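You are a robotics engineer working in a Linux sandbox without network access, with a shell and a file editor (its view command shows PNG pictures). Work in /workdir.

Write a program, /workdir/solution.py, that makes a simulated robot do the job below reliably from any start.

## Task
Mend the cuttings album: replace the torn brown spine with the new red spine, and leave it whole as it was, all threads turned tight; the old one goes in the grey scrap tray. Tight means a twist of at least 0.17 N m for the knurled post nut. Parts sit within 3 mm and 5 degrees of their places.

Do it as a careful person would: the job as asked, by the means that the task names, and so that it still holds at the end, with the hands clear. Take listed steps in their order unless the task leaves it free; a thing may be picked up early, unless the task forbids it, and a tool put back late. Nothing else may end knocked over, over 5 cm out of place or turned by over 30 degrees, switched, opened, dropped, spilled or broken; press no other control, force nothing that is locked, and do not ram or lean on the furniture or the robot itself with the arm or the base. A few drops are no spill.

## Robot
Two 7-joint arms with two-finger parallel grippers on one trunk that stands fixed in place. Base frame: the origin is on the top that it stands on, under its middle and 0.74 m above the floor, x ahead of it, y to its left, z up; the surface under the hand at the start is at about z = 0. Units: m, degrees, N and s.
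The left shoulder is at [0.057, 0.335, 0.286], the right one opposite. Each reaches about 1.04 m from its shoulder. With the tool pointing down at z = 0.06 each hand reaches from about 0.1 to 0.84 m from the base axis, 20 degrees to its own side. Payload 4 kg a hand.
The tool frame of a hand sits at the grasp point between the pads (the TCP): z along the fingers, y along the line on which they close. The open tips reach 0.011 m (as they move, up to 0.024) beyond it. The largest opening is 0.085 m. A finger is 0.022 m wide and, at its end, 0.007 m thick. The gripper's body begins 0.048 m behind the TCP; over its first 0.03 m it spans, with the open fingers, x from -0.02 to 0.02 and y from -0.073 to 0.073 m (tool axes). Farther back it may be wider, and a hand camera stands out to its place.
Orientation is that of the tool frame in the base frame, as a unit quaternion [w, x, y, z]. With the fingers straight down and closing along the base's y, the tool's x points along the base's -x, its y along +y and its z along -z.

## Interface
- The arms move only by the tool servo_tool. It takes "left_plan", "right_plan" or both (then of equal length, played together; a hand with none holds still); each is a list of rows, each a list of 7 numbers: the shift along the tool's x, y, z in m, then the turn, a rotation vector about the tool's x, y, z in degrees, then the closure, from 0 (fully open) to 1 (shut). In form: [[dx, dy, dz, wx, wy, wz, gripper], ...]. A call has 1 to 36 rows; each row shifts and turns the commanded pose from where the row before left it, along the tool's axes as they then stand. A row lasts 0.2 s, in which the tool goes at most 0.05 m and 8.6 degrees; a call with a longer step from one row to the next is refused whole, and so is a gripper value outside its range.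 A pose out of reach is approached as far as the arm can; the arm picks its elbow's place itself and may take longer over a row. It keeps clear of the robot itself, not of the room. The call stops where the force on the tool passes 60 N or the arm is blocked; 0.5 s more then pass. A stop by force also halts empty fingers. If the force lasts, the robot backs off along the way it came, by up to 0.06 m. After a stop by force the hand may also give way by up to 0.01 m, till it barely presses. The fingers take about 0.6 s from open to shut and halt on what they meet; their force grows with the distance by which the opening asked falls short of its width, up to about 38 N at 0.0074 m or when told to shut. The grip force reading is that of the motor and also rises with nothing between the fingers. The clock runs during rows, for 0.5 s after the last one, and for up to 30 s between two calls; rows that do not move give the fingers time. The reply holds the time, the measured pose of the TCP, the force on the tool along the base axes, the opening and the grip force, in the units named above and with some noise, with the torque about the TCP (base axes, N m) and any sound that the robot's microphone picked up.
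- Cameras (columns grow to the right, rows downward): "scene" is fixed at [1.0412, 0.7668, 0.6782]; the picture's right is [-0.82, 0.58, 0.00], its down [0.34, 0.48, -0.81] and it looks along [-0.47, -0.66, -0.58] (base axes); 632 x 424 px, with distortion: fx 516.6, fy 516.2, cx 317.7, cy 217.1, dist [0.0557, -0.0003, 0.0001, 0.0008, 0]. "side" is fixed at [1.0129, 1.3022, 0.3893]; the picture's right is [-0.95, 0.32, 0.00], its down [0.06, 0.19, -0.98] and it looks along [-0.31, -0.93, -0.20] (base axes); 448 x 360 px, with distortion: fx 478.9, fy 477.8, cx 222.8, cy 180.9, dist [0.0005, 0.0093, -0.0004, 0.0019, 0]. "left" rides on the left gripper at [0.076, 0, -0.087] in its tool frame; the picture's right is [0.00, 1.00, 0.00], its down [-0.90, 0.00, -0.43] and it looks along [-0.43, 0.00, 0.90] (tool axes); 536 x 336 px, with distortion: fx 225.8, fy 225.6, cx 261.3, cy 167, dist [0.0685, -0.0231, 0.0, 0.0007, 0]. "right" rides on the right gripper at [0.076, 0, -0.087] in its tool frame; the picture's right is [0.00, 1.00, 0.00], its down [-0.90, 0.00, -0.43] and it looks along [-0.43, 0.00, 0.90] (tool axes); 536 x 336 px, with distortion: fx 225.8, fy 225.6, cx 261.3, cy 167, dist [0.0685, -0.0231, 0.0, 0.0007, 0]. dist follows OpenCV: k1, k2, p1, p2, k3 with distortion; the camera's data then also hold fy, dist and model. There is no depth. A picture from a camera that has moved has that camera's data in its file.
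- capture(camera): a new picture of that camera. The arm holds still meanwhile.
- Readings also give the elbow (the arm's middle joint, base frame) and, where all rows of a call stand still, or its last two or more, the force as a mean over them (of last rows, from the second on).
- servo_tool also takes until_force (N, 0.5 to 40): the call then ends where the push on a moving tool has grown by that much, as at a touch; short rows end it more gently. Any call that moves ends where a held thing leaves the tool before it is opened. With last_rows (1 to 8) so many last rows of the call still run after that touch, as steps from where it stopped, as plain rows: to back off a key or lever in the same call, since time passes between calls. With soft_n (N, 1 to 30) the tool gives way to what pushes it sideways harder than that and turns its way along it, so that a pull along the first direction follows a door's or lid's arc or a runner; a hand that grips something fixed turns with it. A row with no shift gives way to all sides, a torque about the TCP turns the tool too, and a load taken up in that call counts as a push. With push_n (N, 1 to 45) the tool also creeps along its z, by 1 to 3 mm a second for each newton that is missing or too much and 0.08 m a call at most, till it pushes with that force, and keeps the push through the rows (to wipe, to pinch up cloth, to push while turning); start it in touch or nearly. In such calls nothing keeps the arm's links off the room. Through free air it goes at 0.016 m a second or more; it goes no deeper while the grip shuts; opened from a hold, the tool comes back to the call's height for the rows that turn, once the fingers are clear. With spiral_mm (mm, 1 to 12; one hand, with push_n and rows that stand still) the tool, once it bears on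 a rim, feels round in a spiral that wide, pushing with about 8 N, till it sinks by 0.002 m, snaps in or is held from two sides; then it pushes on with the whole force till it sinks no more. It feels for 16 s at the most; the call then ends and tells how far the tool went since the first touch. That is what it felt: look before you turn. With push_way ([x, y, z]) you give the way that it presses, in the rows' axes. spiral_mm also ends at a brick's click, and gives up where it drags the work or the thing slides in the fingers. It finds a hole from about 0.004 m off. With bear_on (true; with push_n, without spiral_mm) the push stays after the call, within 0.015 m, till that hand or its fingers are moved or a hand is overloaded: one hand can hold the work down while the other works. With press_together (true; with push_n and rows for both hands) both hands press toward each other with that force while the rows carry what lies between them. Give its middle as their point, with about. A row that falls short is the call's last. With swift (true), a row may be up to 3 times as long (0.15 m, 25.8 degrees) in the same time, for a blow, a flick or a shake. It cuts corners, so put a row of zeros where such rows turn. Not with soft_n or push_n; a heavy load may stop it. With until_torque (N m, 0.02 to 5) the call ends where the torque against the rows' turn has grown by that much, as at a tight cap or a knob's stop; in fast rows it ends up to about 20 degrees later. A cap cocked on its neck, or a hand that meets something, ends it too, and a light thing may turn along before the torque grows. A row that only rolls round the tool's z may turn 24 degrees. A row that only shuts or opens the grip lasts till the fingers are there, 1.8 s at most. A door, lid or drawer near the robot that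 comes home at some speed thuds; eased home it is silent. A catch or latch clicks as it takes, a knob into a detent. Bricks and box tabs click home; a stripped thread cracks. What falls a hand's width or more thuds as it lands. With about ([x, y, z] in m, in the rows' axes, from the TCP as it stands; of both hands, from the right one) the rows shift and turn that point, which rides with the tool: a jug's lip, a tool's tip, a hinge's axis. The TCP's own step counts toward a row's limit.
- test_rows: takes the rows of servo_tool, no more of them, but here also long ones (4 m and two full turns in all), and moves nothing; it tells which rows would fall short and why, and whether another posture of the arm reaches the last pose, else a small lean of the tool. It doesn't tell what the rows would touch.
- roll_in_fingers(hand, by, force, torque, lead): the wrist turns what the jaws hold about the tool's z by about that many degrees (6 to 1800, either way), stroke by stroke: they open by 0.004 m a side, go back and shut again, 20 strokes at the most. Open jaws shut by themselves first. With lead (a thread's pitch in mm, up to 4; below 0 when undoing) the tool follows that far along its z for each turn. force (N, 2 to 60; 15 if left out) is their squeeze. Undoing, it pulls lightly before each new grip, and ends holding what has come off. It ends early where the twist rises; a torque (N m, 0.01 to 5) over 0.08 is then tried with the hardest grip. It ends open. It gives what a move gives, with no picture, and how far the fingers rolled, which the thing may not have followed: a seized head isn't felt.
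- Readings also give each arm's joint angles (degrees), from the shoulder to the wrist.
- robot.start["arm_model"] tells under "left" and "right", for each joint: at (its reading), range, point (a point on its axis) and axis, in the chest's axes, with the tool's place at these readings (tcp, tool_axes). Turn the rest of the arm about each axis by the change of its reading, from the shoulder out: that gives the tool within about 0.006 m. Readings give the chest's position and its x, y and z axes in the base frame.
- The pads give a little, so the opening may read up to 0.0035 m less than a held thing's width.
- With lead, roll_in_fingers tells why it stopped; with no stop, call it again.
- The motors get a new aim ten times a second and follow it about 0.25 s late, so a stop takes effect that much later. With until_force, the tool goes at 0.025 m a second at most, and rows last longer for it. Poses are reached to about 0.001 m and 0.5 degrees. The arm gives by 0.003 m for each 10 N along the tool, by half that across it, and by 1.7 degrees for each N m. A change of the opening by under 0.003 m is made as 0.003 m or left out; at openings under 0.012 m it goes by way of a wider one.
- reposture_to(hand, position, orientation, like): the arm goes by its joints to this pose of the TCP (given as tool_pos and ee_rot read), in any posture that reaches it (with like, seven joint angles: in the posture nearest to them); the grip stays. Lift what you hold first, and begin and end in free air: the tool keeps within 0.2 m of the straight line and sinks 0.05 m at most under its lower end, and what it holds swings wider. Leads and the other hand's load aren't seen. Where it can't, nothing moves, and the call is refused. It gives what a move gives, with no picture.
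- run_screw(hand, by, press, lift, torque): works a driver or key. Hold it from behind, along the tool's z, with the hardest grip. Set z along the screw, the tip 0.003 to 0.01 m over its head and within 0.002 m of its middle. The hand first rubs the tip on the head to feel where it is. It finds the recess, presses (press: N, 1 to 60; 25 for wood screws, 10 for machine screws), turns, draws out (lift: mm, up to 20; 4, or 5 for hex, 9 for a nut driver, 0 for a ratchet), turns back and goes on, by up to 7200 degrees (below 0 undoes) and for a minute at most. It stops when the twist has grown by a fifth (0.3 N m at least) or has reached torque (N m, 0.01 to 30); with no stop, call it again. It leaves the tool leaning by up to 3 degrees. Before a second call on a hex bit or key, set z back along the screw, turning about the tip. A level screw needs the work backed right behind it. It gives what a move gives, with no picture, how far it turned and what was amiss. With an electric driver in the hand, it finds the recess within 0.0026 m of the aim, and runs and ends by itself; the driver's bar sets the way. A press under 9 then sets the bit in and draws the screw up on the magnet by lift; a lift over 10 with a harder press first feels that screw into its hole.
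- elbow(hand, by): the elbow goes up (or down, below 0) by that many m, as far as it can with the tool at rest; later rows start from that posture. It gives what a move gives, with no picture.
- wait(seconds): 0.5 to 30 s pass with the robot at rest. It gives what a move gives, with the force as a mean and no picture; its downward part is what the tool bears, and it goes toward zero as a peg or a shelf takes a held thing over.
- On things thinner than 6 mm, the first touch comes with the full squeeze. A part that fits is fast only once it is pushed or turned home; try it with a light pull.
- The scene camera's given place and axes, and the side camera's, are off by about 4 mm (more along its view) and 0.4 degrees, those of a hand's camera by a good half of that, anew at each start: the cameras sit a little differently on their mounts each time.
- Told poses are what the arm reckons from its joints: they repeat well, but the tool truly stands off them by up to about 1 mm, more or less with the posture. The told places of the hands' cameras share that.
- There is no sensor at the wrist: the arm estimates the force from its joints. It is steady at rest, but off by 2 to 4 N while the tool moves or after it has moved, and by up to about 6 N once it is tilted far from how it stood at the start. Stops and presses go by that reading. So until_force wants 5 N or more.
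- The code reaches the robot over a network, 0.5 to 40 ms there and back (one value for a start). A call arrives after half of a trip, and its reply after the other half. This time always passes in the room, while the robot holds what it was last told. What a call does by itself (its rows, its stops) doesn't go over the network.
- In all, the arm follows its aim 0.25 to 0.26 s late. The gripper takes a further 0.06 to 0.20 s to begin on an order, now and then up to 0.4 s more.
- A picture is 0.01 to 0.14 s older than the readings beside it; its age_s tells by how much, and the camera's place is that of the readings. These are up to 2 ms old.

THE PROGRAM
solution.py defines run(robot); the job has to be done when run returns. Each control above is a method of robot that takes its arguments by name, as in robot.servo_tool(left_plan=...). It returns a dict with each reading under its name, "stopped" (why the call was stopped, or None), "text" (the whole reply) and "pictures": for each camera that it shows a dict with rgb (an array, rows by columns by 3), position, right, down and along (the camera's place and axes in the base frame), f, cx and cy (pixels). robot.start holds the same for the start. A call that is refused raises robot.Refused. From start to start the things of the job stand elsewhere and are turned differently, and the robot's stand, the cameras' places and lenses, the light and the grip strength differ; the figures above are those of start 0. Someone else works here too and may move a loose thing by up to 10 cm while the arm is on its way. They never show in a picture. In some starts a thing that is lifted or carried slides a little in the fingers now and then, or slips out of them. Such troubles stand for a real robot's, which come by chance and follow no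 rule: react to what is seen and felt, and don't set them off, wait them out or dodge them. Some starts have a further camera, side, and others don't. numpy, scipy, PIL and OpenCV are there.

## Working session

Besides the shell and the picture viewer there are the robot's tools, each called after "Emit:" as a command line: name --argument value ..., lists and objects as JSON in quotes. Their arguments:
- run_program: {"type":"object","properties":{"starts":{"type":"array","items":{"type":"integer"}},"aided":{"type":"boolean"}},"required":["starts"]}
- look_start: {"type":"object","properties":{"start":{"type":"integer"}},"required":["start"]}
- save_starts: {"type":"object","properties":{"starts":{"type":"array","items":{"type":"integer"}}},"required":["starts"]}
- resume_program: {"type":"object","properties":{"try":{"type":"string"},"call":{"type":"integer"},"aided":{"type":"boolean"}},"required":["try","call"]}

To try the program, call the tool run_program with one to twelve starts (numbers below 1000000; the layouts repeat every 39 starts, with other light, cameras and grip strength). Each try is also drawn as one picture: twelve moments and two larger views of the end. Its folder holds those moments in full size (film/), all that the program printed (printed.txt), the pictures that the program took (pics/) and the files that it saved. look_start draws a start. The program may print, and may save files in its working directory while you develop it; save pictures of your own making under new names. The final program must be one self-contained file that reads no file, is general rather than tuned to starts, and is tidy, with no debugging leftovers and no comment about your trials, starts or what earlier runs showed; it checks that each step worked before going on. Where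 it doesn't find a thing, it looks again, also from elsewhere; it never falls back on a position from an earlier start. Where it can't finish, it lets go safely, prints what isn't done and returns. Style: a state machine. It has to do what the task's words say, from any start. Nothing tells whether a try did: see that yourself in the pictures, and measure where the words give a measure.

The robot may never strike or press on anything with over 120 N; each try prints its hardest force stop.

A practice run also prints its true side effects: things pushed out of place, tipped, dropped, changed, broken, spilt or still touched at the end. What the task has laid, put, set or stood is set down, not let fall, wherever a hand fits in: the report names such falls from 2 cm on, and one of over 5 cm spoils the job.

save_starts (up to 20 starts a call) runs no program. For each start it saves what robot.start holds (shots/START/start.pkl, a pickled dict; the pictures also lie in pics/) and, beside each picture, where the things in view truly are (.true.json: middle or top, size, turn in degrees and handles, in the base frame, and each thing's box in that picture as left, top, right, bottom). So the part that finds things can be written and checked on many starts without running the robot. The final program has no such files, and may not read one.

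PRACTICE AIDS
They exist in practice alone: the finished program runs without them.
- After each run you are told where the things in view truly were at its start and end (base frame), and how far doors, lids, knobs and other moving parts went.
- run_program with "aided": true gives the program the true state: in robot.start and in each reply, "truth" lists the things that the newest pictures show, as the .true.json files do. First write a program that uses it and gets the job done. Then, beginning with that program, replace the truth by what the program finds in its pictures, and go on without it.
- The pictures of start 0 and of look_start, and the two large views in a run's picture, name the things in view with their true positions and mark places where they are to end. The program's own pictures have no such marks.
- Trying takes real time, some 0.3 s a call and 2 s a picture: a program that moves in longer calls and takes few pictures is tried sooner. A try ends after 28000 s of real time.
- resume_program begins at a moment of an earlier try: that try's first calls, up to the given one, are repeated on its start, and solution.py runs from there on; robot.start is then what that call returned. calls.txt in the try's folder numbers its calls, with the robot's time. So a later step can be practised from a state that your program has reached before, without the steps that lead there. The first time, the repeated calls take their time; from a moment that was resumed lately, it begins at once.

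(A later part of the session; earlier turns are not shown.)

```bash
cd /workdir; cat src/c_view.py src/d_shape.py src/e_fit.py
```

```text
# ---------------------------------------------------------------- pictures

def ramp(value, zero, one):
    return np.clip((value - zero) / (one - zero), 0, 1)


def materials(rgb):
    """How well each pixel fits each material, judged against the colour of the table's wood."""
    red, green, blue = np.moveaxis(np.log(cv2.GaussianBlur(rgb, (0, 0), 0.7) + 8), -1, 0)
    warm, yellow = red - green, green - blue
    wood = (warm > 0.08) & (warm < 0.45) & (yellow > 0.1) & (yellow < 0.65) & (green > 4.3) & (rgb[..., 0] < 250)
    table = [0.2, 0.33, 5.0]
    if wood.mean() > 0.03:
        wood &= green >= np.percentile(green[wood], 40)
        table = [np.median(channel[wood]) for channel in (warm, yellow, green)]
    warm, yellow, level = warm - table[0], yellow - table[1], green - table[2]
    colourless = ramp(warm, -0.03, -0.08) * ramp(warm, -0.34, -0.27)
    maps = {
        "green": ramp(warm, -0.22, -0.32) * ramp(yellow, -0.2, -0.05),
        "pale": colourless * ramp(yellow, 0.2, 0.05) * ramp(level, -1.2, -0.8),
        "grey": colourless * ramp(yellow, -0.1, -0.2) * ramp(level, 0.0, -0.3),
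        "brass": ramp(warm - 0.33 * yellow, -0.025, -0.07) * ramp(warm, -0.14, -0.08) * ramp(yellow, -0.1, 0.0)
                 * ramp(level, -1.7, -1.3),
        "brown": ramp(warm - 0.2 * yellow, 0.04, 0.08) * ramp(warm - yellow, 0.35, 0.2) * ramp(level, -1.9, -1.5),
        "red": ramp(warm - yellow, 0.3, 0.5) * ramp(warm, 0.1, 0.25),
    }
    maps["cover"] = np.maximum(maps["green"], ramp(level, -0.6, -0.9) * ramp(warm, 0.0, -0.08))
    return {name: value.astype(np.float32) for name, value in maps.items()}


def finger_hulls(opening):
    """Corner points of the two fingers and their links, in the tool frame."""
    half, tip = opening / 2, tip_reach(opening)
    pad = [(half, tip), (half + 0.008, tip), (half, tip - 0.04), (half + 0.012, tip - 0.04)]
    link = [(half, tip - 0.038), (half + 0.013, tip - 0.034), (half + 0.036, tip - 0.05), (0.07, -0.065),
            (min(half, 0.024), -0.065)]
    return [[(x, side * y, z) for y, z in outline for x in (-width, width)]
            for outline, width in ((pad, 0.0115), (link, 0.015)) for side in (1, -1)]


class View:
    """One picture with its camera; mount is the correction to the camera's told place."""

    def __init__(self, picture, mount=np.eye(4)):
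        self.rgb = np.asarray(picture["rgb"], np.float32)
        axes = np.c_[picture["right"], picture["down"], picture["along"]]
        self.told, self.mount = frame(picture["position"], turn(turn_of(axes))), mount
        self.focal = np.array([picture["f"], picture.get("fy", picture["f"])])
        self.centre = np.array([picture["cx"], picture["cy"]]) - 0.5
        self.dist = np.asarray(picture.get("dist", np.zeros(5)), float)
        self.size = np.array(self.rgb.shape[1::-1])
        self.hidden = np.zeros(self.rgb.shape[:2], np.uint8)
        self.materials = materials(self.rgb)

    @property
    def pose(self):
        return self.told @ self.mount

    def hide(self, pose, hulls):
        for hull in hulls:
            outline = cv2.convexHull(self.project(apply(pose, hull)).round().astype(np.int32))
            cv2.fillConvexPoly(self.hidden, outline, 1)
            cv2.polylines(self.hidden, [outline], True, 1, 5)
        return self

    def project(self, points):
        """Pixels of base-frame points; those behind the camera land far outside."""
        local = apply(inverse(self.pose), points)
        depth = np.maximum(local[..., 2], 1e-3)
        x, y = local[..., 0] / depth, local[..., 1] / depth
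        r2 = np.minimum(x * x + y * y, 2.5)
        k1, k2, p1, p2, k3 = self.dist
        scale = 1 + r2 * (k1 + r2 * (k2 + r2 * k3))
        bent = np.stack([x * scale + 2 * p1 * x * y + p2 * (r2 + 2 * x * x),
                         y * scale + 2 * p2 * x * y + p1 * (r2 + 2 * y * y)], -1)
        return np.where(local[..., 2:] > 0.005, bent * self.focal + self.centre, -1e4)

    def shows(self, pixels, border=2):
        inside = np.all((pixels >= border) & (pixels <= self.size - 1 - border), -1)
        column, row = np.moveaxis(np.clip(pixels, 0, self.size - 1).round().astype(int), -1, 0)
        return inside & (self.hidden[row, column] == 0)

    def sample(self, pixels, material=None):
        """Colours, or the fit to a material, at a two-dimensional array of pixels."""
        grid = np.clip(pixels, -10, 2000).astype(np.float32)
        return cv2.remap(self.materials[material] if material else self.rgb, grid[..., 0], grid[..., 1],
                         cv2.INTER_LINEAR, borderMode=cv2.BORDER_REPLICATE)


# ---------------------------------------------------------------- shapes

POST_X, POST_TOP, COVER_TOP = 0.075, 0.060, 0.032


class Shape:
    """Points on the edges of a thing, and the boxes that it fills, in its own frame.

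    x runs along the spine and y towards the album's fore-edge. The origin of a part is on its top face
    between the holes; that of the album and the tray is on the table.
    """

    def __init__(self, material, length, width, middle=0.0, thickness=0.0, height=None):
        self.material, self.length, self.width, self.middle = material, length, width, middle
        self.thickness, self.height = thickness, height or thickness
        self.points, self.tangents, self.outward = (np.zeros((0, 3)) for _ in range(3))
        self.faces, self.inside, self.kinds, self.boxes = np.zeros((0, 2, 3)), np.zeros(0, "U8"), np.zeros(0, "U8"), []

    def add(self, points, tangents, outward, faces=(0, 0), material=None, kind="side"):
        """Edge points. With two faces an edge counts on the outline only, without them wherever it shows."""
        def each(value):
            return np.broadcast_to(value, np.shape(points))
        self.points = np.r_[self.points, points]
        self.tangents = np.r_[self.tangents, each(tangents)]
        self.outward = np.r_[self.outward, each(outward)]
        self.faces = np.r_[self.faces, np.stack([each(face) for face in faces], 1)]
        self.inside = np.r_[self.inside, [material or self.material] * len(points)]
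        self.kinds = np.r_[self.kinds, [kind] * len(points)]
        return self

    def line(self, a, b, outward, spacing=0.003, **options):
        a, b = np.array(a, float), np.array(b, float)
        count = int(np.ceil(np.linalg.norm(b - a) / spacing))
        return self.add(a + np.outer((np.arange(count) + 0.5) / count, b - a), unit(b - a), outward, **options)

    def prism(self, section, length):
        """The outline of a (y, z) section, given counter-clockwise, drawn out along x."""
        section = np.c_[np.zeros(len(section)), section]
        for before, corner, after in zip(np.roll(section, 1, 0), section, np.roll(section, -1, 0)):
            first, second = unit(np.cross(corner - before, X)), unit(np.cross(after - corner, X))
            if np.cross(first, second)[0] > 0:
                self.line(corner - X * length / 2, corner + X * length / 2, first + second, faces=(first, second))
            for end in (X, -X):
                self.line(corner + end * length / 2, after + end * length / 2, second + end, 0.002,
                          faces=(second, end), kind="across")
        return self

    def slab(self, length, y, z):
        self.boxes.append(((-length / 2, y[0], z[0]), (length / 2, y[1], z[1])))
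        return self.prism([(y[0], z[0]), (y[1], z[0]), (y[1], z[1]), (y[0], z[1])], length)

    def ring(self, centre, radius, count, face=None):
        """The rim of a face, or without one the rim of a hole."""
        angles = np.linspace(0, 2 * np.pi, count, endpoint=False)
        radial = np.c_[np.cos(angles), np.sin(angles), np.zeros(count)]
        points, tangents = centre + radius * radial, np.cross(Z, radial)
        if face is None:
            return self.add(points, tangents, -radial, kind="hole")
        return self.add(points, tangents, radial + face, faces=(radial, face))

    def post_holes(self):
        for side in (1, -1):
            self.ring(X * side * POST_X, 0.0036, 20)
        return self

    def patch(self, x, y, z, material):
        for end, sign in zip((0, 1), (-1, 1)):
            self.line((x[0], y[end], z), (x[1], y[end], z), sign * Y, 0.002, material=material)
            self.line((x[end], y[0], z), (x[end], y[1], z), sign * X, 0.002, material=material)
        return self


def flat_part(material, length, width, thickness):
    return Shape(material, length, width, 0, thickness).slab(length, (-width / 2, width / 2), (-thickness, 0)).post_holes()


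def spine_part(material):
    shape = Shape(material, 0.24, 0.044, -0.002, 0.008, 0.034).post_holes()
    shape.prism([(-0.024, -0.034), (-0.020, -0.034), (-0.020, -0.008), (0.020, -0.008), (0.020, 0), (-0.024, 0)], 0.24)
    shape.boxes = [((-0.12, -0.024, -0.008), (0.12, 0.020, 0)), ((-0.12, -0.024, -0.034), (0.12, -0.020, 0))]
    if material == "red":
        for x, side in itertools.product((0.053, -0.053), (1, -1)):
            shape.line((x + side * 0.0013, -0.021, 0), (x + side * 0.0013, 0.017, 0), -side * X, 0.002, kind="across")
    return shape


ALBUM = Shape("cover", 0.24, 0.13, 0.086).slab(0.2397, (-0.019, 0.1508), (0.029, 0.0312))
ALBUM.patch((-0.0503, 0.0503), (0.0607, 0.1112), COVER_TOP, "pale").boxes.append(((-0.118, -0.019, 0), (0.118, 0.149, 0.03)))
TRAY = Shape("grey", 0.29, 0.095).slab(0.29, (-0.0475, 0.0475), (0, 0.03))
NUT = Shape("brass", 0.025, 0.025, 0, 0.01).ring(-0.0013 * Z, 0.0121, 48, Z).ring(-0.0092 * Z, 0.0121, 48, -Z)
NUT.ring(0, 0.0034, 20).boxes.append(((-0.011, -0.011, -0.01), (0.011, 0.011, 0)))
BAR = flat_part("brass", 0.21, 0.018, 0.008)
STRIP = flat_part("pale", 0.22, 0.026, 0.006)
BROWN_SPINE, RED_SPINE = spine_part("brown"), spine_part("red")


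# ---------------------------------------------------------------- measuring

def behind(points, eye, shape, pose):
    """Which points the boxes of a shape hide from the eye."""
    start, ends = apply(inverse(pose), eye), apply(inverse(pose), points)
    hidden = np.zeros(len(points), bool)
    for low, high in shape.boxes:
        cuts = (np.array([low, high])[:, None] + [[[2e-4]], [[-2e-4]]] - start) / (ends - start + 1e-12)
        enter, leave = cuts.min(0).max(1), cuts.max(0).min(1)
        hidden |= (enter < leave) & (enter < 1) & (leave > 0)
    return hidden


class Trace:
    """The edges of a shape that a view should show, and how strongly it shows one beside each."""

    def __init__(self, view, shape, pose, reach, others=()):
        eye, rotation = view.pose[:3, 3], pose[:3, :3]
        points = apply(pose, shape.points)
        facing = np.einsum("nfk,nk->nf", shape.faces @ rotation.T, eye - points)
        keep = (facing.prod(1) <= 0) & view.shows(view.project(points), 4)
        for other, where in [(shape, pose), *others]:
            keep[keep] = ~behind(points[keep], eye, other, where)
        self.points, self.kinds = points[keep], shape.kinds[keep]
        self.pixels = view.project(self.points)
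        slopes = np.stack([view.project(self.points + 1e-4 * axis) - self.pixels for axis in np.eye(3)], -1) / 1e-4
        along, out = (np.einsum("nik,nk->ni", slopes, way[keep] @ rotation.T) for way in (shape.tangents, shape.outward))
        self.normals = unit(along[:, ::-1] * [1, -1] + 1e-9)
        self.normals *= np.where((self.normals * out).sum(1) < 0, -1, 1)[:, None]
        self.gradient = np.einsum("ni,nik->nk", self.normals, slopes)
        self.offsets = np.arange(-2 * reach, 2 * reach + 1) / 2
        self.strength = self.profile(view, shape.inside[keep]) if keep.any() else np.zeros((0, len(self.offsets)))

    def profile(self, view, inside):
        steps = np.arange(2 * self.offsets[0] - 4, 2 * self.offsets[-1] + 5) / 2
        grid = self.pixels[:, None] + steps[:, None] * self.normals[:, None]
        aside = (self.normals[:, ::-1] * [1, -1])[:, None]
        colour = sum(view.sample(grid + side * aside) for side in (-1, 0, 1)) / 3
        inner, outer = colour[:, 2:-6], colour[:, 6:-2]
        self.contrast = np.linalg.norm(outer - inner, axis=-1)
        fit = np.zeros(grid.shape[:2])
        for material in set(inside):
            fit[inside == material] = view.sample(grid[inside == material], material)
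        relative = self.contrast / (0.5 * np.linalg.norm(outer + inner, axis=-1) + 60)
        gate = (0.1 + 0.9 * fit[:, :-8]) * (1 - 0.5 * fit[:, 8:]) * view.shows(grid[:, 4:-4])
        return np.tanh(relative / 0.2) * gate

    def nearest(self):
        """Offset in pixels and strength of the likeliest edge beside each point."""
        left, middle, right = self.contrast[:, :-2], self.contrast[:, 1:-1], self.contrast[:, 2:]
        score = self.strength[:, 1:-1] * (middle >= left) * (middle > right)
        best = np.argmax(score * np.exp(-(self.offsets[1:-1] / self.offsets[-1]) ** 2), 1)
        left, middle, right, score = (value[np.arange(len(best)), best] for value in (left, middle, right, score))
        fraction = 0.25 * (right - left) / np.maximum(2 * middle - left - right, 1e-6)
        return self.offsets[best + 1] + np.clip(fraction, -0.25, 0.25), score


def support(views, shape, pose, others=()):
    """The share of the shape's edges that the views bear out; sides, cross edges and holes count alike."""
    traces = [Trace(view, shape, pose, 1, others) for view in views]
    found = np.concatenate([ramp(trace.strength[:, 1:-1].max(1), 0.1, 0.4) for trace in traces])
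    kinds = np.concatenate([trace.kinds for trace in traces])
    groups = [found[kinds == kind] for kind in set(shape.kinds)]
    weights = [min(1.0, len(group) / 15) for group in groups]
    return sum(weight * group.mean() for weight, group in zip(weights, groups) if weight) / max(sum(weights), 1.5)


def nudge(change):
    return frame(change[:3], turn(np.degrees(change[3:6])))


def in_radians(spread):
    return np.r_[spread[:3], np.radians(spread[3:])]


def fit_edges(views, shape, guess, spread, reaches, others=(), mount_spread=None):
    """The pose near a guess at which the shape's edges lie on those in the views.

    spread is the doubt about the guess: m along, then degrees about, the shape's axes.
    With mount_spread the views' common camera mount is corrected too.
    """
    doubt = np.r_[in_radians(spread), in_radians(mount_spread or [0] * 6)]
    state, pose, mount = np.zeros(12), guess, views[0].mount
    for reach in reaches:
        rows, misses, weights = [], [], []
        for view in views:
            trace = Trace(view, shape, pose, reach, others)
            if len(trace.points):
                blocks = []
                for body, sign in ((pose, 1), (view.pose, -1)):
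                    push = sign * trace.gradient @ body[:3, :3]
                    blocks += [push, np.cross(apply(inverse(body), trace.points), push)]
                miss, weight = trace.nearest()
                rows.append(np.hstack(blocks) * doubt)
                misses.append(miss)
                weights.append(weight)
        if not rows:
            break
        rows, misses, weights = np.vstack(rows), np.concatenate(misses), np.concatenate(weights)
        step = np.zeros(12)
        for scale in np.geomspace(reach, max(0.5, reach / 6), 6):
            weight = weights / (1 + ((misses - rows @ step) / scale) ** 2) ** 2 / max(1.0, scale) ** 2 / 2
            step = np.linalg.solve((rows.T * weight) @ rows + np.eye(12), (rows.T * weight) @ misses - state)
        state += step
        pose = guess @ nudge(state[:6] * doubt[:6])
        if mount_spread:
            for view in views:
                view.mount = mount @ nudge(state[6:] * doubt[6:])
    return pose


def measure(views, shape, guess, spread, slide=0.0, others=(), reach=12):
    """Fit a shape near a guess, trying places up to slide along its length; returns the pose and its score."""
    pose = fit_edges(views, shape, guess, spread, [reach, reach * 2 // 3, 4], others)
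    if slide:
        places = [pose @ shift(x) for x in sorted(np.arange(-slide, slide + 1e-6, 0.001), key=abs)]
        pose = max(places, key=lambda place: support(views, shape, place, others))
    pose = fit_edges(views, shape, pose, spread, [4, 3, 2, 2], others)
    return pose, support(views, shape, pose, others)


def patches(views, shape, material, height, middle, radius, count):
    """Level poses, best first, at which the shape's footprint stands out in its colour."""
    cell = max(shape.width / 14, radius / 150, 0.001)
    cell = min(cell, 0.005)
    half = int((radius + shape.length / 2) / cell) + 8
    steps = np.arange(-half, half + 1) * cell
    ground = np.stack([*np.meshgrid(middle[0] + steps, middle[1] + steps), np.full((len(steps),) * 2, height)], -1)
    evidence = np.zeros((len(steps), len(steps), 2), np.float32)
    for view in views:
        pixels = view.project(ground)
        evidence += view.shows(pixels)[..., None] * np.dstack([view.sample(pixels, material), np.ones(pixels.shape[:2])])
    evidence /= np.maximum(evidence[..., 1:], 1)
    inner = (np.array([shape.length, shape.width]) / cell).astype(int) | 1
    outer = inner + 2 * max(3, int(min(0.4 * shape.width, 0.03) / cell))
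    beyond = np.hypot(*np.meshgrid(steps, steps)) > radius
    found = []
    for yaw in np.arange(0, 180, 3.0) if shape.length > shape.width else [0.0]:
        turned = cv2.warpAffine(evidence, cv2.getRotationMatrix2D((half, half), yaw, 1), evidence.shape[:2])
        within, whole = (cv2.boxFilter(turned, -1, tuple(size.tolist()), normalize=False) for size in (inner, outer))
        around = whole - within
        score = (within[..., 0] / np.maximum(within[..., 1], 0.8 * inner.prod())
                 - 0.7 * around[..., 0] / np.maximum(around[..., 1], 0.3 * (outer.prod() - inner.prod())))
        score[beyond] = -1
        for _ in range(count):
            row, column = np.unravel_index(score.argmax(), score.shape)
            found.append((score[row, column], shift(*middle[:2], height) @ spin(Z, yaw) @ shift(steps[column], steps[row])))
            cv2.rectangle(score, (column, row) - inner // 2, (column, row) + inner // 2, -1, -1)
    best = []
    for score, pose in sorted(found, key=lambda entry: -entry[0]):
        if score > 0.15 and len(best) < count and all(
                np.any(np.abs(apply(inverse(other), pose[:3, 3])[:2]) > np.array([shape.length, shape.width]) * 0.6)
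                for other in best):
            best.append(pose)
    return best
```

```bash
cd /workdir; cat src/f_things.py src/h_job.py
```

```text
# ---------------------------------------------------------------- things

GOOD_FIT = 0.6
SPINE_RESTS = [shift(0, 0.002, 0.041) @ spin(X, 8), shift(0, 0.011, 0.018) @ spin(X, -33)]


class Thing:
    """Something on the table. Its pose rides with its carrier: the album, an arm, or nothing.

    rests are the ways in which it may lie, seen from the middle of its footprint;
    seat and park are its place on the posts and its place while the album is apart.
    """

    def __init__(self, name, shape, rests=None, colour=None, top=None, seat=None, park=None):
        self.name, self.shape, self.seat, self.park = name, shape, seat, park
        self.rests = rests or [shift(z=shape.height)]
        self.colour, self.top = colour or shape.material, top or shape.height
        self.carrier, self.local, self.where = None, None, "unknown"

    @property
    def pose(self):
        return self.carrier.pose @ self.local if self.carrier else self.local

    def put(self, pose, carrier=None, where=None):
        self.carrier, self.local = carrier, inverse(carrier.pose) @ pose if carrier else pose
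        self.where = where or self.where

    def spread(self, along, across, up, lean, yaw):
        """The doubt about a pose, without the ways in which this thing cannot vary."""
        free = self.seat is not None
        return [along, across, up * free, lean * free, min(lean, 3) * free, yaw * (self.shape is not NUT)]


class Eyes:
    """Keeps track of where the things are."""

    def __init__(self, cell):
        self.cell, self.arm = cell, None
        self.album = Thing("album", ALBUM, [shift(y=-ALBUM.middle)], "green", COVER_TOP)
        self.tray = Thing("scrap tray", TRAY, [shift()], top=0.02)
        self.nuts = [Thing("post nut", NUT, seat=shift(side * POST_X, 0, 0.064), park=shift(side * 0.085, 0.096, 0.042))
                     for side in (1, -1)]
        self.bar = Thing("clamp bar", BAR, seat=shift(z=0.054), park=shift(0, 0.131, 0.040))
        self.strip = Thing("packing strip", STRIP, seat=shift(z=0.046), park=shift(0, 0.062, 0.038))
        # A spine is parked the wrong way round, its flange on the tops of the posts and its wall on the cover.
        perch = shift(0.02, 0, POST_TOP) @ spin(Z, 180) @ spin(X, 4) @ shift(0, -0.007, 0.008)
        self.old, self.new = (Thing(name, shape, SPINE_RESTS, top=0.028, seat=shift(z=0.040), park=perch)
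                              for name, shape in (("brown spine", BROWN_SPINE), ("red spine", RED_SPINE)))
        self.parts = [*self.nuts, self.bar, self.strip, self.old, self.new]
        for part in self.parts[:-1]:
            part.carrier, part.local, part.where = self.album, part.seat, "seat"

    def use(self, arm):
        """Let one arm work, with the other out of its way."""
        if arm is not self.arm:
            next(other for other in self.cell.arms if other is not arm).park()
            self.arm = arm

    def others(self, thing):
        return [(other.shape, other.pose) for other in (self.album, *self.parts)
                if other is not thing and other.where not in ("unknown", "lost")]

    def fit(self, thing, views, guess, spread, slide=0.0, reach=12):
        return measure(views, thing.shape, guess, thing.spread(*spread), slide * (thing.shape is not NUT),
                       self.others(thing), reach)

    def track(self, thing, views):
        """Measure a lying thing where it is thought to be; returns whether it is there."""
        doubt = (0.003, 0.003, 0.001, 2, 1.5) if thing.where == "loose" else (0.003, 0.003, 0, 0, 1.5)
        pose, score = self.fit(thing, views, thing.pose, doubt, 0.008 * (thing is not self.album), 9)
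        if score >= GOOD_FIT:
            thing.put(pose, thing.carrier)
        return score >= GOOD_FIT

    def track_held(self, part, view):
        """Measure how a part sits in the fingers."""
        doubt = (0.004, 0.001, 0.003, 6 if part.shape.height > 0.02 else 3, 0.7)
        guesses = [part.pose]
        if part is self.new and tilt(part.pose) < 10:
            guesses.append(part.pose @ shift(y=2 * part.shape.middle) @ spin(Z, 180))
        pose, score = max((self.fit(part, [view], guess, doubt, 0.012, 9) for guess in guesses), key=lambda fit: fit[1])
        if score >= GOOD_FIT:
            part.put(pose, part.carrier)
        return score >= GOOD_FIT

    def identify(self, thing, views, place):
        """Find a thing in close views of a place, however it lies; returns whether it is there."""
        near_album = np.linalg.norm(place[:2, 3] - apply(self.album.pose, 0.066 * Y)[:2]) < 0.25
        fits = [(None, 0.0)]
        for floor in (0.0, COVER_TOP) if near_album and thing.seat is not None else (0.0,):
            for spot in patches(views, thing.shape, thing.colour, floor + thing.top, place[:2, 3], 0.16, 2):
                away = wrap(heading(place) - heading(spot))
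                turns = [away] if thing.shape is NUT else [0, 180] if len(thing.rests) > 1 else [180 * round(away / 180)]
                fits += [self.fit(thing, views, at_height(spot, floor) @ spin(Z, yaw) @ rest, (0.01, 0.008, 0.008, 12, 4), 0.024)
                         for yaw, rest in itertools.product(turns, thing.rests)]
        pose, score = max(fits, key=lambda fit: fit[1])
        if score >= GOOD_FIT:
            thing.put(pose, self.album if self.lies_on_album(thing, pose) else None, "loose")
        return score >= GOOD_FIT

    def lies_on_album(self, thing, pose):
        x, y, z = apply(inverse(self.album.pose), pose[:3, 3])
        return thing.seat is not None and abs(x) < 0.12 and -0.02 < y < 0.15 and z > COVER_TOP

    def examine(self, thing, place, heights=(0.20, 0.14)):
        """Look at a place across and then along the thing; returns whether the thing is there."""
        middle = shift(*place[:2, 3]) @ spin(Z, heading(place)) @ shift(y=thing.shape.middle)

        def viewpoint(arm, height, yaws):
            poses = [at_height(middle, height) @ spin(Z, yaw) @ FINGERS_DOWN @ shift(x) for yaw in yaws for x in (0.01, -0.03)]
            return min(poses, key=lambda pose: arm.strain(arm.nearer(pose)))

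        self.use(min(self.cell.arms, key=lambda arm: arm.strain(viewpoint(arm, 0.06, (0, 180))) + (arm is not self.arm)))
        views = []
        for height, yaws in zip(heights, ((90, -90), (0, 180))):
            self.arm.travel(self.arm.nearer(viewpoint(self.arm, height, yaws)))
            views.append(self.arm.look())
        return self.identify(thing, views, middle)

    def overview(self):
        """Pictures of the whole table, from the fixed camera and from both hands held high."""
        return [View(self.cell.picture("scene")), *(arm.look() for arm in self.cell.arms)]

    def sightings(self, thing, views):
        """Places on the table that show the thing's colour and size, likeliest first."""
        spots = patches(views, thing.shape, thing.colour, thing.top, (0.3, 0), 0.85, 4)
        stands = [np.zeros(2), *(arm.shoulder[:2] for arm in self.cell.arms)]
        return [at_height(spot, 0) @ shift(y=-thing.shape.middle) for spot in spots
                if np.linalg.norm(spot[:2, 3] - stands, axis=1).min() > 0.1]

    def find(self, thing):
        """Look for a thing where it was last seen, then over the whole table."""
        place = thing.pose
        for _ in range(3):
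            if not self.examine(thing, place):
                break
            if gap(place, thing.pose)[0] < 0.05:
                return
            place = thing.pose
        for arm in self.cell.arms:
            arm.park()
        for spot in self.sightings(thing, self.overview()):
            if thing is self.album and abs(wrap(heading(spot) - heading(place))) > 90:
                spot = spot @ shift(y=2 * ALBUM.middle) @ spin(Z, 180)
            if self.examine(thing, spot, (HIGH, HIGH)) and self.examine(thing, thing.pose):
                return
        raise Trouble(f"the {thing.name} is nowhere to be seen")

    def calibrate(self, arm):
        """Measure the album, and with it how this arm's camera sits, from four sides."""
        self.use(arm)
        middle = apply(self.album.pose, ALBUM.middle * Y)
        views, sense = [], np.copysign(1, arm.wound)
        for twist, height in ((115, 0.18), (40, 0.125), (-35, 0.17), (-110, 0.12)):
            arm.travel(arm.nearer(arm.upright((*middle[:2], height), twist * sense)))
            views.append(arm.look())
        fits = [(0.0, None, None)]
        for spot in patches(views, ALBUM, "green", COVER_TOP, middle, 0.16, 1):
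            for yaw in (0, 180):
                self.album.put(at_height(spot, 0) @ spin(Z, yaw) @ self.album.rests[0])
                for view in views:
                    view.mount = np.eye(4)
                self.album.put(fit_edges(views, ALBUM, self.album.pose, [0.01, 0.01, 0, 0, 0, 3], [12, 12, 8, 4, 3, 2, 2],
                                         self.others(self.album), [0.003, 0.003, 0.004, 0.3, 0.3, 0.3]))
                worst = min(support([view], ALBUM, self.album.pose, self.others(self.album)) for view in views)
                bar = self.fit(self.bar, views, self.bar.pose, (0.002, 0.002, 0.001, 0, 0.5), reach=6)[1]
                fits.append((min(worst, bar + 0.1), self.album.pose, views[0].mount))
        score, pose, mount = max(fits, key=lambda fit: fit[0])
        if score:
            self.album.put(pose, where="loose")
        if score < GOOD_FIT:
            raise Trouble("the album does not show clearly")
        arm.mount = mount


# ---------------------------------------------------------------- the job

class State(enum.Enum):
    SURVEY = "finding the album, the new spine and the tray"
    UNDO_NUTS = "taking the post nuts off"
    LIFT_BAR = "taking the clamp bar off"
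    LIFT_STRIP = "taking the packing strip off"
    SCRAP_OLD = "putting the brown spine in the tray"
    FIT_SPINE = "fitting the red spine"
    FIT_STRIP = "putting the packing strip back"
    FIT_BAR = "putting the clamp bar back"
    DO_UP_NUTS = "turning the post nuts tight"
    INSPECT = "checking the finished album"
    RECOVER = "clearing the hand after trouble"
    GIVE_UP = "leaving the rest undone"
    DONE = "done"


class Job:
    """The state machine: each state does one step, checks it and names the next."""

    ATTEMPTS = 5

    def __init__(self, robot):
        self.cell = Cell(robot)
        self.eyes = Eyes(self.cell)
        self.hands = Hands(self.eyes)
        self.failed, self.failures = State.SURVEY, collections.Counter()

    def run(self):
        state = State.SURVEY
        while state is not State.DONE:
            try:
                state = getattr(self, state.name.lower())()
            except Trouble as trouble:
                print(f"Trouble while {state.value}: {trouble}.")
                if state is State.GIVE_UP:
                    return
                if state is not State.RECOVER:
                    self.failed = state
                self.failures[self.failed] += 1
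                state = State.RECOVER if self.failures[self.failed] <= self.ATTEMPTS else State.GIVE_UP

    def survey(self):
        eyes = self.eyes
        if self.failures:
            for arm in self.cell.arms:
                arm.park()
        views = eyes.overview()
        for thing in (eyes.album, eyes.new, eyes.tray):
            spots = eyes.sightings(thing, views)
            if not spots:
                raise Trouble(f"the {thing.name} is nowhere to be seen")
            thing.put(spots[0])
        for arm in self.cell.arms[::-1]:
            eyes.calibrate(arm)
        return State.UNDO_NUTS

    def undo_nuts(self):
        for nut in self.eyes.nuts:
            self.hands.take_off(nut)
        return State.LIFT_BAR

    def lift_bar(self):
        self.hands.take_off(self.eyes.bar)
        return State.LIFT_STRIP

    def lift_strip(self):
        self.hands.take_off(self.eyes.strip)
        return State.SCRAP_OLD

    def scrap_old(self):
        eyes, hands, old, tray = self.eyes, self.hands, self.eyes.old, self.eyes.tray

        def places():
            both = [tray.pose @ spin(Z, yaw) @ shift(0, -0.004, 0.038) for yaw in (0, 180)]
            return sorted(both, key=lambda place: abs(wrap(heading(place) - heading(old.pose))))

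        eyes.find(tray)
        hands.pick(old, places)
        arm = hands.arm
        place = min(places(), key=lambda place: arm.strain(hands.tool_for(place)) + gap(place, old.pose)[1] / 60)
        place = inverse(tray.pose) @ place
        short = 0.1 * np.sign(apply(inverse(tray.pose), old.pose[:3, 3])[0])
        beside = [carried(old, tray.pose @ shift(short, y) @ place) for y in (0.04, -0.04)]
        hands.carry(min(beside, key=lambda pose: arm.strain(hands.tool_for(pose))))
        view = arm.look()
        eyes.track_held(old, view)
        if not eyes.track(tray, [view]):
            raise Trouble("the tray is not where it was")
        hands.carry(carried(old, tray.pose @ place))
        hands.carry(shift(z=0.03) @ tray.pose @ place)
        if not hands.lower(tray.pose @ place, 0.008):
            raise Trouble("the brown spine does not go into the tray")
        hands.release(tray.pose @ place, None, "tray")
        return State.FIT_SPINE

    def fit_spine(self):
        hands, new, album = self.hands, self.eyes.new, self.eyes.album
        if new.where == "unknown":
            self.eyes.find(new)
        steep = new.pose[2, 1] < -0.35
        hands.pick(new, lambda: [album.pose @ place for place in ((new.park, new.seat) if steep else (new.seat, new.park))])
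        straight, parked = (hands.arm.strain(hands.tool_for(carried(new, album.pose @ place))) for place in (new.seat, new.park))
        if parked < straight + 10 and (abs(new.local[2, 1]) > 0.1 or straight > parked + 10):
            hands.park()
            hands.pick(new, lambda: [album.pose @ new.seat])
        hands.thread(new.seat @ spin(X, -1.5))
        hands.release(album.pose @ new.seat, album, "seat")
        return State.FIT_STRIP

    def fit_strip(self):
        self.hands.put_on(self.eyes.strip)
        return State.FIT_BAR

    def fit_bar(self):
        self.hands.put_on(self.eyes.bar)
        return State.DO_UP_NUTS

    def do_up_nuts(self):
        for nut in self.eyes.nuts:
            if nut.where != "tight":
                self.hands.screw_on(nut)
        return State.INSPECT

    def inspect(self):
        self.eyes.find(self.eyes.album)
        for arm in self.cell.arms:
            arm.park()
        print("The album is mended.")
        return State.DONE

    def recover(self):
        if self.hands.arm:
            self.hands.let_go()
        return self.failed

    def give_up(self):
        steps = list(State)
        print("Not done: " + "; ".join(step.value for step in steps[steps.index(self.failed):steps.index(State.RECOVER)]) + ".")
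        self.recover()
        for arm in self.cell.arms:
            arm.park()
        return State.DONE


def run(robot):
    Job(robot).run()
```

```bash
cd /workdir; cat src/g_hands.py; cat dev/overlay.py; cat dev/mk.sh
```

```text
# ---------------------------------------------------------------- handling

CARRY = 0.066  # height of a carried part's lowest edge, just over the posts
NUT_START = 0.069  # height of a nut's top as it meets its thread


def grasp_of(part, flip=0, lean=0, along=0.0):
    """The tool's pose in a part's frame: across its width, the tips just short of its underside.

    A spine that lies on its two long edges is too steep for the fingers to stand square to it.
    """
    shape = part.shape
    roll = np.clip(np.degrees(np.arcsin(-part.pose[2, 1])) - 15, 0, 20)
    depth = shape.thickness - 0.001 - 0.011 * np.sin(np.radians(abs(lean)))
    span = (shape.width + depth * np.sin(np.radians(roll))) / np.cos(np.radians(roll))
    return (shift(along, shape.middle + shape.width / 2) @ spin(X, roll) @ shift(0, -span / 2, -depth)
            @ spin(Y, lean) @ shift(z=tip_reach(span)) @ spin(Z, flip) @ FINGERS_DOWN)


def carried(part, pose):
    """The part's pose when it is carried level over this place."""
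    return shift(*pose[:2, 3], CARRY + part.shape.height) @ spin(Z, heading(pose))


class Hands:
    """Picks parts up and lays them down."""

    def __init__(self, eyes):
        self.eyes, self.album = eyes, eyes.album
        self.choice, self.mishaps = None, collections.Counter()

    @property
    def arm(self):
        return self.eyes.arm

    def plan(self, part, goals, turning):
        """The arm and grasp that best suit taking a part to one of the goals, the first for choice.

        turning is 1 or -1 where the wrist needs room to do a nut up or to undo it.
        """
        flips, leans, alongs = (0, 180), (0, 6, -6, 12, -12, 18, -18), (0, 0.02, -0.02, 0.04, -0.04)
        if part.shape is NUT:
            flips, leans, alongs = range(0, 360, 15), (0,), (0,)
        elif part.shape.height < 0.02:
            leans = leans[:3]
        options = []
        for arm, *choice in itertools.product(self.eyes.cell.arms, flips, leans, alongs):
            grasp = grasp_of(part, *choice)
            ways = [sum(arm.strain(pose @ grasp) for pose in (goal, carried(part, goal))) + 6 * rank
                    for rank, goal in enumerate(goals)]
            cost = (min(ways) + sum(arm.strain(pose @ grasp) for pose in (part.pose, carried(part, part.pose)))
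                    + abs(choice[1]) / 5 + abs(choice[2]) / 0.015 + 0.6 * (arm is not self.arm)
                    + abs(turning) * abs(arm.twist(part.pose @ grasp) + 30 * turning) / 60 + 1.5 * self.mishaps[part, arm, *choice[:2]])
            options.append((cost, arm, choice))
        return min(options, key=lambda option: option[0])[1:]

    def approach(self, part, goals, turning=0):
        """Bring open fingers down round a part, after a look at it; returns the grasp."""
        if part.where in ("unknown", "lost"):
            self.eyes.find(part)
        for _ in range(4):
            arm, choice = self.plan(part, goals(), turning)
            self.choice, expected = (part, arm, *choice[:2]), part.pose
            self.eyes.use(arm)
            arm.travel(arm.nearer(shift(z=0.05) @ expected @ grasp_of(part, *choice)))
            views = [arm.look()]
            if part.carrier is self.album and not self.eyes.track(self.album, views):
                self.eyes.find(self.album)
            elif part.where != "seat" and not self.eyes.track(part, views):
                self.eyes.find(part)
            elif gap(expected, part.pose)[0] < 0.012:
                break
        else:
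            raise Trouble(f"the {part.name} does not stay where it was seen")
        grasp = grasp_of(part, *choice)
        tool = part.pose @ grasp
        arm.grip(part.shape.width + (0.015 if part.pose[2, 1] < -0.3 else 0.012))
        arm.settle(shift(z=0.018) @ tool)
        slack = 0.0035 if part.pose[2, 1] < -0.3 else 0.0015
        if arm.feel(tool) > slack and arm.feel(tool, 10) > slack:
            raise Trouble(f"the fingers do not get down round the {part.name}")
        return grasp

    def lift(self, part, grasp):
        """Squeeze a part and raise it to carrying height."""
        arm = self.arm
        part.put(at_height(arm.pose @ inverse(grasp), max(part.pose[2, 3], 0)), arm, "hand")
        arm.load = part
        arm.grip(part.shape.width - 0.008)
        if arm.opening > part.shape.width * 1.15 + 0.001:
            raise Trouble(f"the fingers do not close on the {part.name}")
        self.hoist()
        self.carry(carried(part, part.pose))
        self.eyes.track_held(part, arm.look())

    def hoist(self):
        """Draw the held part straight up until it would clear the posts."""
        arm, part = self.arm, self.arm.load
        rise = POST_TOP + part.shape.thickness + 0.004 - part.pose[2, 3]
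        if rise > 0 and arm.feel(shift(z=rise) @ arm.pose, 15) < -0.003:
            raise Trouble(f"the {part.name} does not come free")

    def pick(self, part, goals, turning=0):
        self.lift(part, self.approach(part, goals, turning))

    def tool_for(self, pose):
        """Where the tool has to be for the held part to be at this pose."""
        return pose @ inverse(self.arm.load.local)

    def carry(self, pose):
        self.arm.travel(self.arm.nearer(self.tool_for(pose)))

    def align(self, place, tolerance):
        """Hold the part at a place over the album, measuring both in the same picture."""
        arm, part = self.arm, self.arm.load
        for _ in range(5):
            self.carry(self.album.pose @ place)
            arm.settle(self.tool_for(self.album.pose @ place))
            view = arm.look()
            self.eyes.track_held(part, view)
            if not self.eyes.track(self.album, [view]) and not self.eyes.identify(self.album, [view], self.album.pose @ shift(y=ALBUM.middle)):
                raise Trouble("the album is not where it was")
            ends = np.outer([1, -1], X * min(POST_X, part.shape.length / 2))
            if np.abs(apply(part.pose, ends) - apply(self.album.pose @ place, ends))[:, :2].max() < tolerance:
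                return

    def lower(self, place, slack):
        """Lower the held part until it bears; returns whether that is within slack of the place."""
        goal = self.tool_for(shift(z=-0.003) @ place)
        return self.arm.feel(goal) < 0.003 + slack or self.arm.feel(goal, 11) < 0.003 + slack

    def release(self, pose, carrier, where):
        arm, part = self.arm, self.arm.load
        arm.load = None
        arm.grip(arm.opening + 0.012)
        part.put(pose, carrier, where)
        arm.move(arm.nearer(shift(z=max(0.05, 0.11 - arm.pose[2, 3])) @ arm.pose), 0.015)

    def park(self):
        """Lay the held part in its waiting place on the album."""
        part = self.arm.load
        self.align(carried(part, part.park), 0.003)
        above = shift(z=0.008) @ self.album.pose @ part.park
        self.carry(above)
        if not self.lower(self.album.pose @ part.park, 0.005):
            raise Trouble(f"something is in the way of the {part.name}")
        self.release(self.album.pose @ part.park, self.album, "park")

    def thread(self, seat):
        """Lower the held part over the posts, down to its seat."""
        part = self.arm.load
        above = at_height(seat, POST_TOP + part.shape.thickness + 0.004)
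        if part.shape.height > 0.02:
            self.align(carried(part, seat), 0.003)
        for x, y in ((0, 0), (0, 0), (1, 0), (-1, 0), (0, 1), (0, -1)):
            self.align(above, 0.0006)
            aside = shift(0.0012 * x, 0.0012 * y)
            self.arm.settle(self.tool_for(self.album.pose @ aside @ above))
            if self.lower(self.album.pose @ aside @ seat, 0.0025):
                return
            self.hoist()
        raise Trouble(f"the {part.name} does not go over the posts")

    def take_off(self, part):
        """Move a part from the posts to its waiting place."""
        if part.where == "park":
            return
        grasp = self.approach(part, lambda: [self.album.pose @ part.park], -(part.shape is NUT))
        if part.shape is NUT and part.where == "seat":
            self.unscrew(part)
        self.lift(part, grasp)
        self.park()

    def put_on(self, part):
        """Move a flat part onto the posts."""
        self.pick(part, lambda: [self.album.pose @ part.seat])
        self.thread(part.seat)
        self.release(self.album.pose @ part.seat, self.album, "seat")

    def centre_on(self, nut):
        """Put the tool's axis back on a post between two runs of strokes."""
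        pose = self.arm.pose
        self.arm.settle(shift(*nut.pose[:2, 3], pose[2, 3]) @ spin(Z, heading(pose) + 180) @ FINGERS_DOWN)

    def unscrew(self, nut):
        """Undo a nut until it hangs in the fingers."""
        arm = self.arm
        start = arm.pose
        for _ in range(6):
            _, stopped = arm.roll(-1800, force=25, lead=-1.0)
            if "come off" in stopped:
                nut.put(at_height(nut.pose, nut.pose[2, 3] + arm.pose[2, 3] - start[2, 3]), self.album, "loose")
                return
            if "hold nothing" in stopped:
                nut.where = "lost"
                raise Trouble("there is no nut between the fingers")
            self.centre_on(nut)
        raise Trouble("a nut does not come off its post")

    def screw_on(self, nut):
        """Start a nut on its post and turn it tight."""
        if nut.where != "seat":
            self.pick(nut, lambda: [self.album.pose @ nut.seat], 1)
            self.thread(at_height(nut.seat, NUT_START))
            self.arm.load = None
            nut.put(self.album.pose @ nut.seat, self.album, "seat")
        else:
            self.approach(nut, lambda: [nut.pose], 1)
        for degrees in (300, 1800, 1800, 1800, 1800):
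            _, stopped = self.arm.roll(degrees, force=15, lead=1.0, torque=0.35)
            if "hold nothing" in stopped:
                nut.where = "lost"
                raise Trouble("there is no nut between the fingers")
            if "rose to the torque" in stopped or "too hard" in stopped:
                break
            self.centre_on(nut)
        else:
            nut.where = "lost"
            raise Trouble("a nut does not catch its thread")
        self.arm.grip(0.04)
        self.arm.move(self.arm.nearer(shift(z=0.04) @ self.arm.pose), 0.015)
        nut.where = "tight"

    def let_go(self):
        """After trouble: lay down what is held, open the fingers and lift the hand."""
        arm, part = self.arm, self.arm.load
        self.mishaps[self.choice] += 1
        if arm.holding:
            try:
                self.hoist()
                return self.park()
            except Trouble:
                if arm.holding:
                    arm.feel(shift(z=-part.pose[2, 3]) @ arm.pose)
        if part:
            self.release(part.pose, None, "lost")
        else:
            arm.move(arm.nearer(at_height(arm.pose, max(arm.pose[2, 3], 0.12))), 0.01)


# ================================================================ dev overlay
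import pickle, time, traceback
_LOG = open('log.txt', 'w'); _REC = []; _J = [None]; _N = [0]
def _ps(P):
    e = Rotation.from_matrix(P[:3, :3]).as_euler('ZYX', degrees=True); return '%.1f %.1f %.1f y%.1f p%.1f r%.1f' % (*(P[:3, 3] * 1e3), *e)
def _log(*a):
    t = _J[0].cell.readings['clock'] if _J[0] else 0
    _LOG.write('%6.1f #%d ' % (t, _N[0]) + ' '.join(str(x) for x in a) + '\n'); _LOG.flush()
def _wrap(cls, name, before=None, after=None):
    f = getattr(cls, name)
    def g(self, *a, **k):
        if before: before(self, *a, **k)
        r = f(self, *a, **k)
        if after: after(r, self, *a, **k)
        return r
    setattr(cls, name, g)
_MOV = open('moves.txt', 'w'); _AIM = [None]
def _aimed(self, poses, **o): _AIM[0] = poses[-1]
_wrap(Arm, 'play', before=_aimed)
def _called(r, self, name, **k):
    _N[0] += 1
    if name != 'capture':
        a = self.arms['right' in (k.get('hand') or '') or 'right_plan' in k]
        _MOV.write('%d %.1f %s %s n%d | %s | e %s | J %s el %s F %s w%.1f %s\n' % (_N[0], r['clock'], name[:5], a.side[0], len(k.get(a.side + '_plan', [])), _ps(a.pose @ FINGERS_DOWN), _ps(inverse(_AIM[0]) @ a.pose) if name == 'servo_tool' else '', np.round(a.reading('joint angles')).astype(int), np.round(a.reading('elbow'), 2), a.reading('contact_force'), a.opening * 1e3, [l for l in r['text'].split('\n') if not l.startswith(('left_', 'right_', 'chest', 'clock')) or 'short' in l])); _MOV.flush()
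    if name == 'roll_in_fingers' or r.get('stopped'):
        s = k.get('hand') or ('left' if 'left_plan' in k else 'right')
        _log('  ', name[:5], s[0], r.get('fingers rolled', ''), (r.get('stopped') or '')[:70], 'z%.1f w%.1f' % (r[s + '_tool_pos'][2] * 1e3, r[s + '_grip_width'] * 1e3), 'F', r[s + '_contact_force'], 'J3,7 %.0f %.0f' % (r[s + '_joint angles'][2], r[s + '_joint angles'][6]))
    for l in r.get('text', '').split('\n'):
        if 'sound' in l.lower() or 'heard' in l.lower(): _log('   SOUND', l[:120])
    if r.get('truth') and name == 'capture': _REC.append(('truth', _N[0], r['truth']))
_wrap(Cell, 'call', after=_called)
def _looked(v, self):
    v.n = _N[0]; _REC.append(('view', v.n, dict(side=self.side, told=v.told.copy(), mount=v.mount.copy(), tool=self.pose, opening=self.opening, focal=v.focal, centre=v.centre, dist=v.dist)))
_wrap(Arm, 'look', after=_looked)
_NAMES = {id(globals()[k]): k for k in ('ALBUM', 'TRAY', 'NUT', 'BAR', 'STRIP', 'BROWN_SPINE', 'RED_SPINE')}
def _fitted(r, self, thing, views, guess, spread, slide=0.0, reach=12):
    _REC.append(('fit', _N[0], dict(shape=_NAMES[id(thing.shape)], views=[getattr(v, 'n', None) for v in views], mount=views[0].mount.copy(), guess=guess, spread=thing.spread(*spread), slide=slide, reach=reach, others=[(_NAMES[id(s)], p) for s, p in self.others(thing)], pose=r[0], score=r[1])))
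    _log('   fit%d' % (len(_REC) - 1), thing.name.split()[0 if 'spine' in thing.name else -1], thing.where, '%.2f' % r[1], 'd', _ps(inverse(guess) @ r[0]))
_wrap(Eyes, 'fit', after=_fitted)
_wrap(Eyes, 'identify', after=lambda r, s, t, v, p: _log('  identify', t.name, r, _ps(t.pose)))
_wrap(Eyes, 'track_held', after=lambda r, s, p, v: _log('  held', p.name, r, _ps(FINGERS_DOWN @ p.local), 'w%.1f' % (s.arm.opening * 1e3)))
_wrap(Eyes, 'calibrate', after=lambda r, s, a: _log('  calibrated', a.side, _ps(a.mount), '| album', _ps(s.album.pose)))
_wrap(Hands, 'plan', after=lambda r, s, p, g, t: _log('  plan', p.name, r[0].side, r[1]))
_wrap(Hands, 'lower', after=lambda r, s, place, slack: _log('  lowered', r, _ps(inverse(place) @ s.arm.load.pose)))
_wrap(Hands, 'release', before=lambda s, pose, c, w: _log('  release', s.arm.load.name, w))
_wrap(Hands, 'approach', after=lambda r, s, p, *a: _log('  around', p.name, _ps(inverse(p.pose) @ s.arm.pose @ inverse(r))))
def _dump():
    pickle.dump(_REC, open('rec.pkl', 'wb'))
for _s in State:
    if _s is not State.DONE: _wrap(Job, _s.name.lower(), before=lambda s, _s=_s: (_log(_s.name), _dump()))
_print = print
def print(*a):
    _log('PRINT', *a); _print('%.0f' % _J[0].cell.readings['clock'], *a)
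def run(robot):
    _J[0] = job = Job(robot)
    try: job.run()
    except Exception: _log(traceback.format_exc()); _print(traceback.format_exc()[-600:])
    _log('END'); _dump()
#!/bin/sh
cd /workdir; cat src/*.py dev/overlay.py $1 > solution.py; python3 -m py_compile solution.py && git add -A src dev >/dev/null 2>&1 && git commit -qm "$(date)" >/dev/null 2>&1; wc -l solution.py
```

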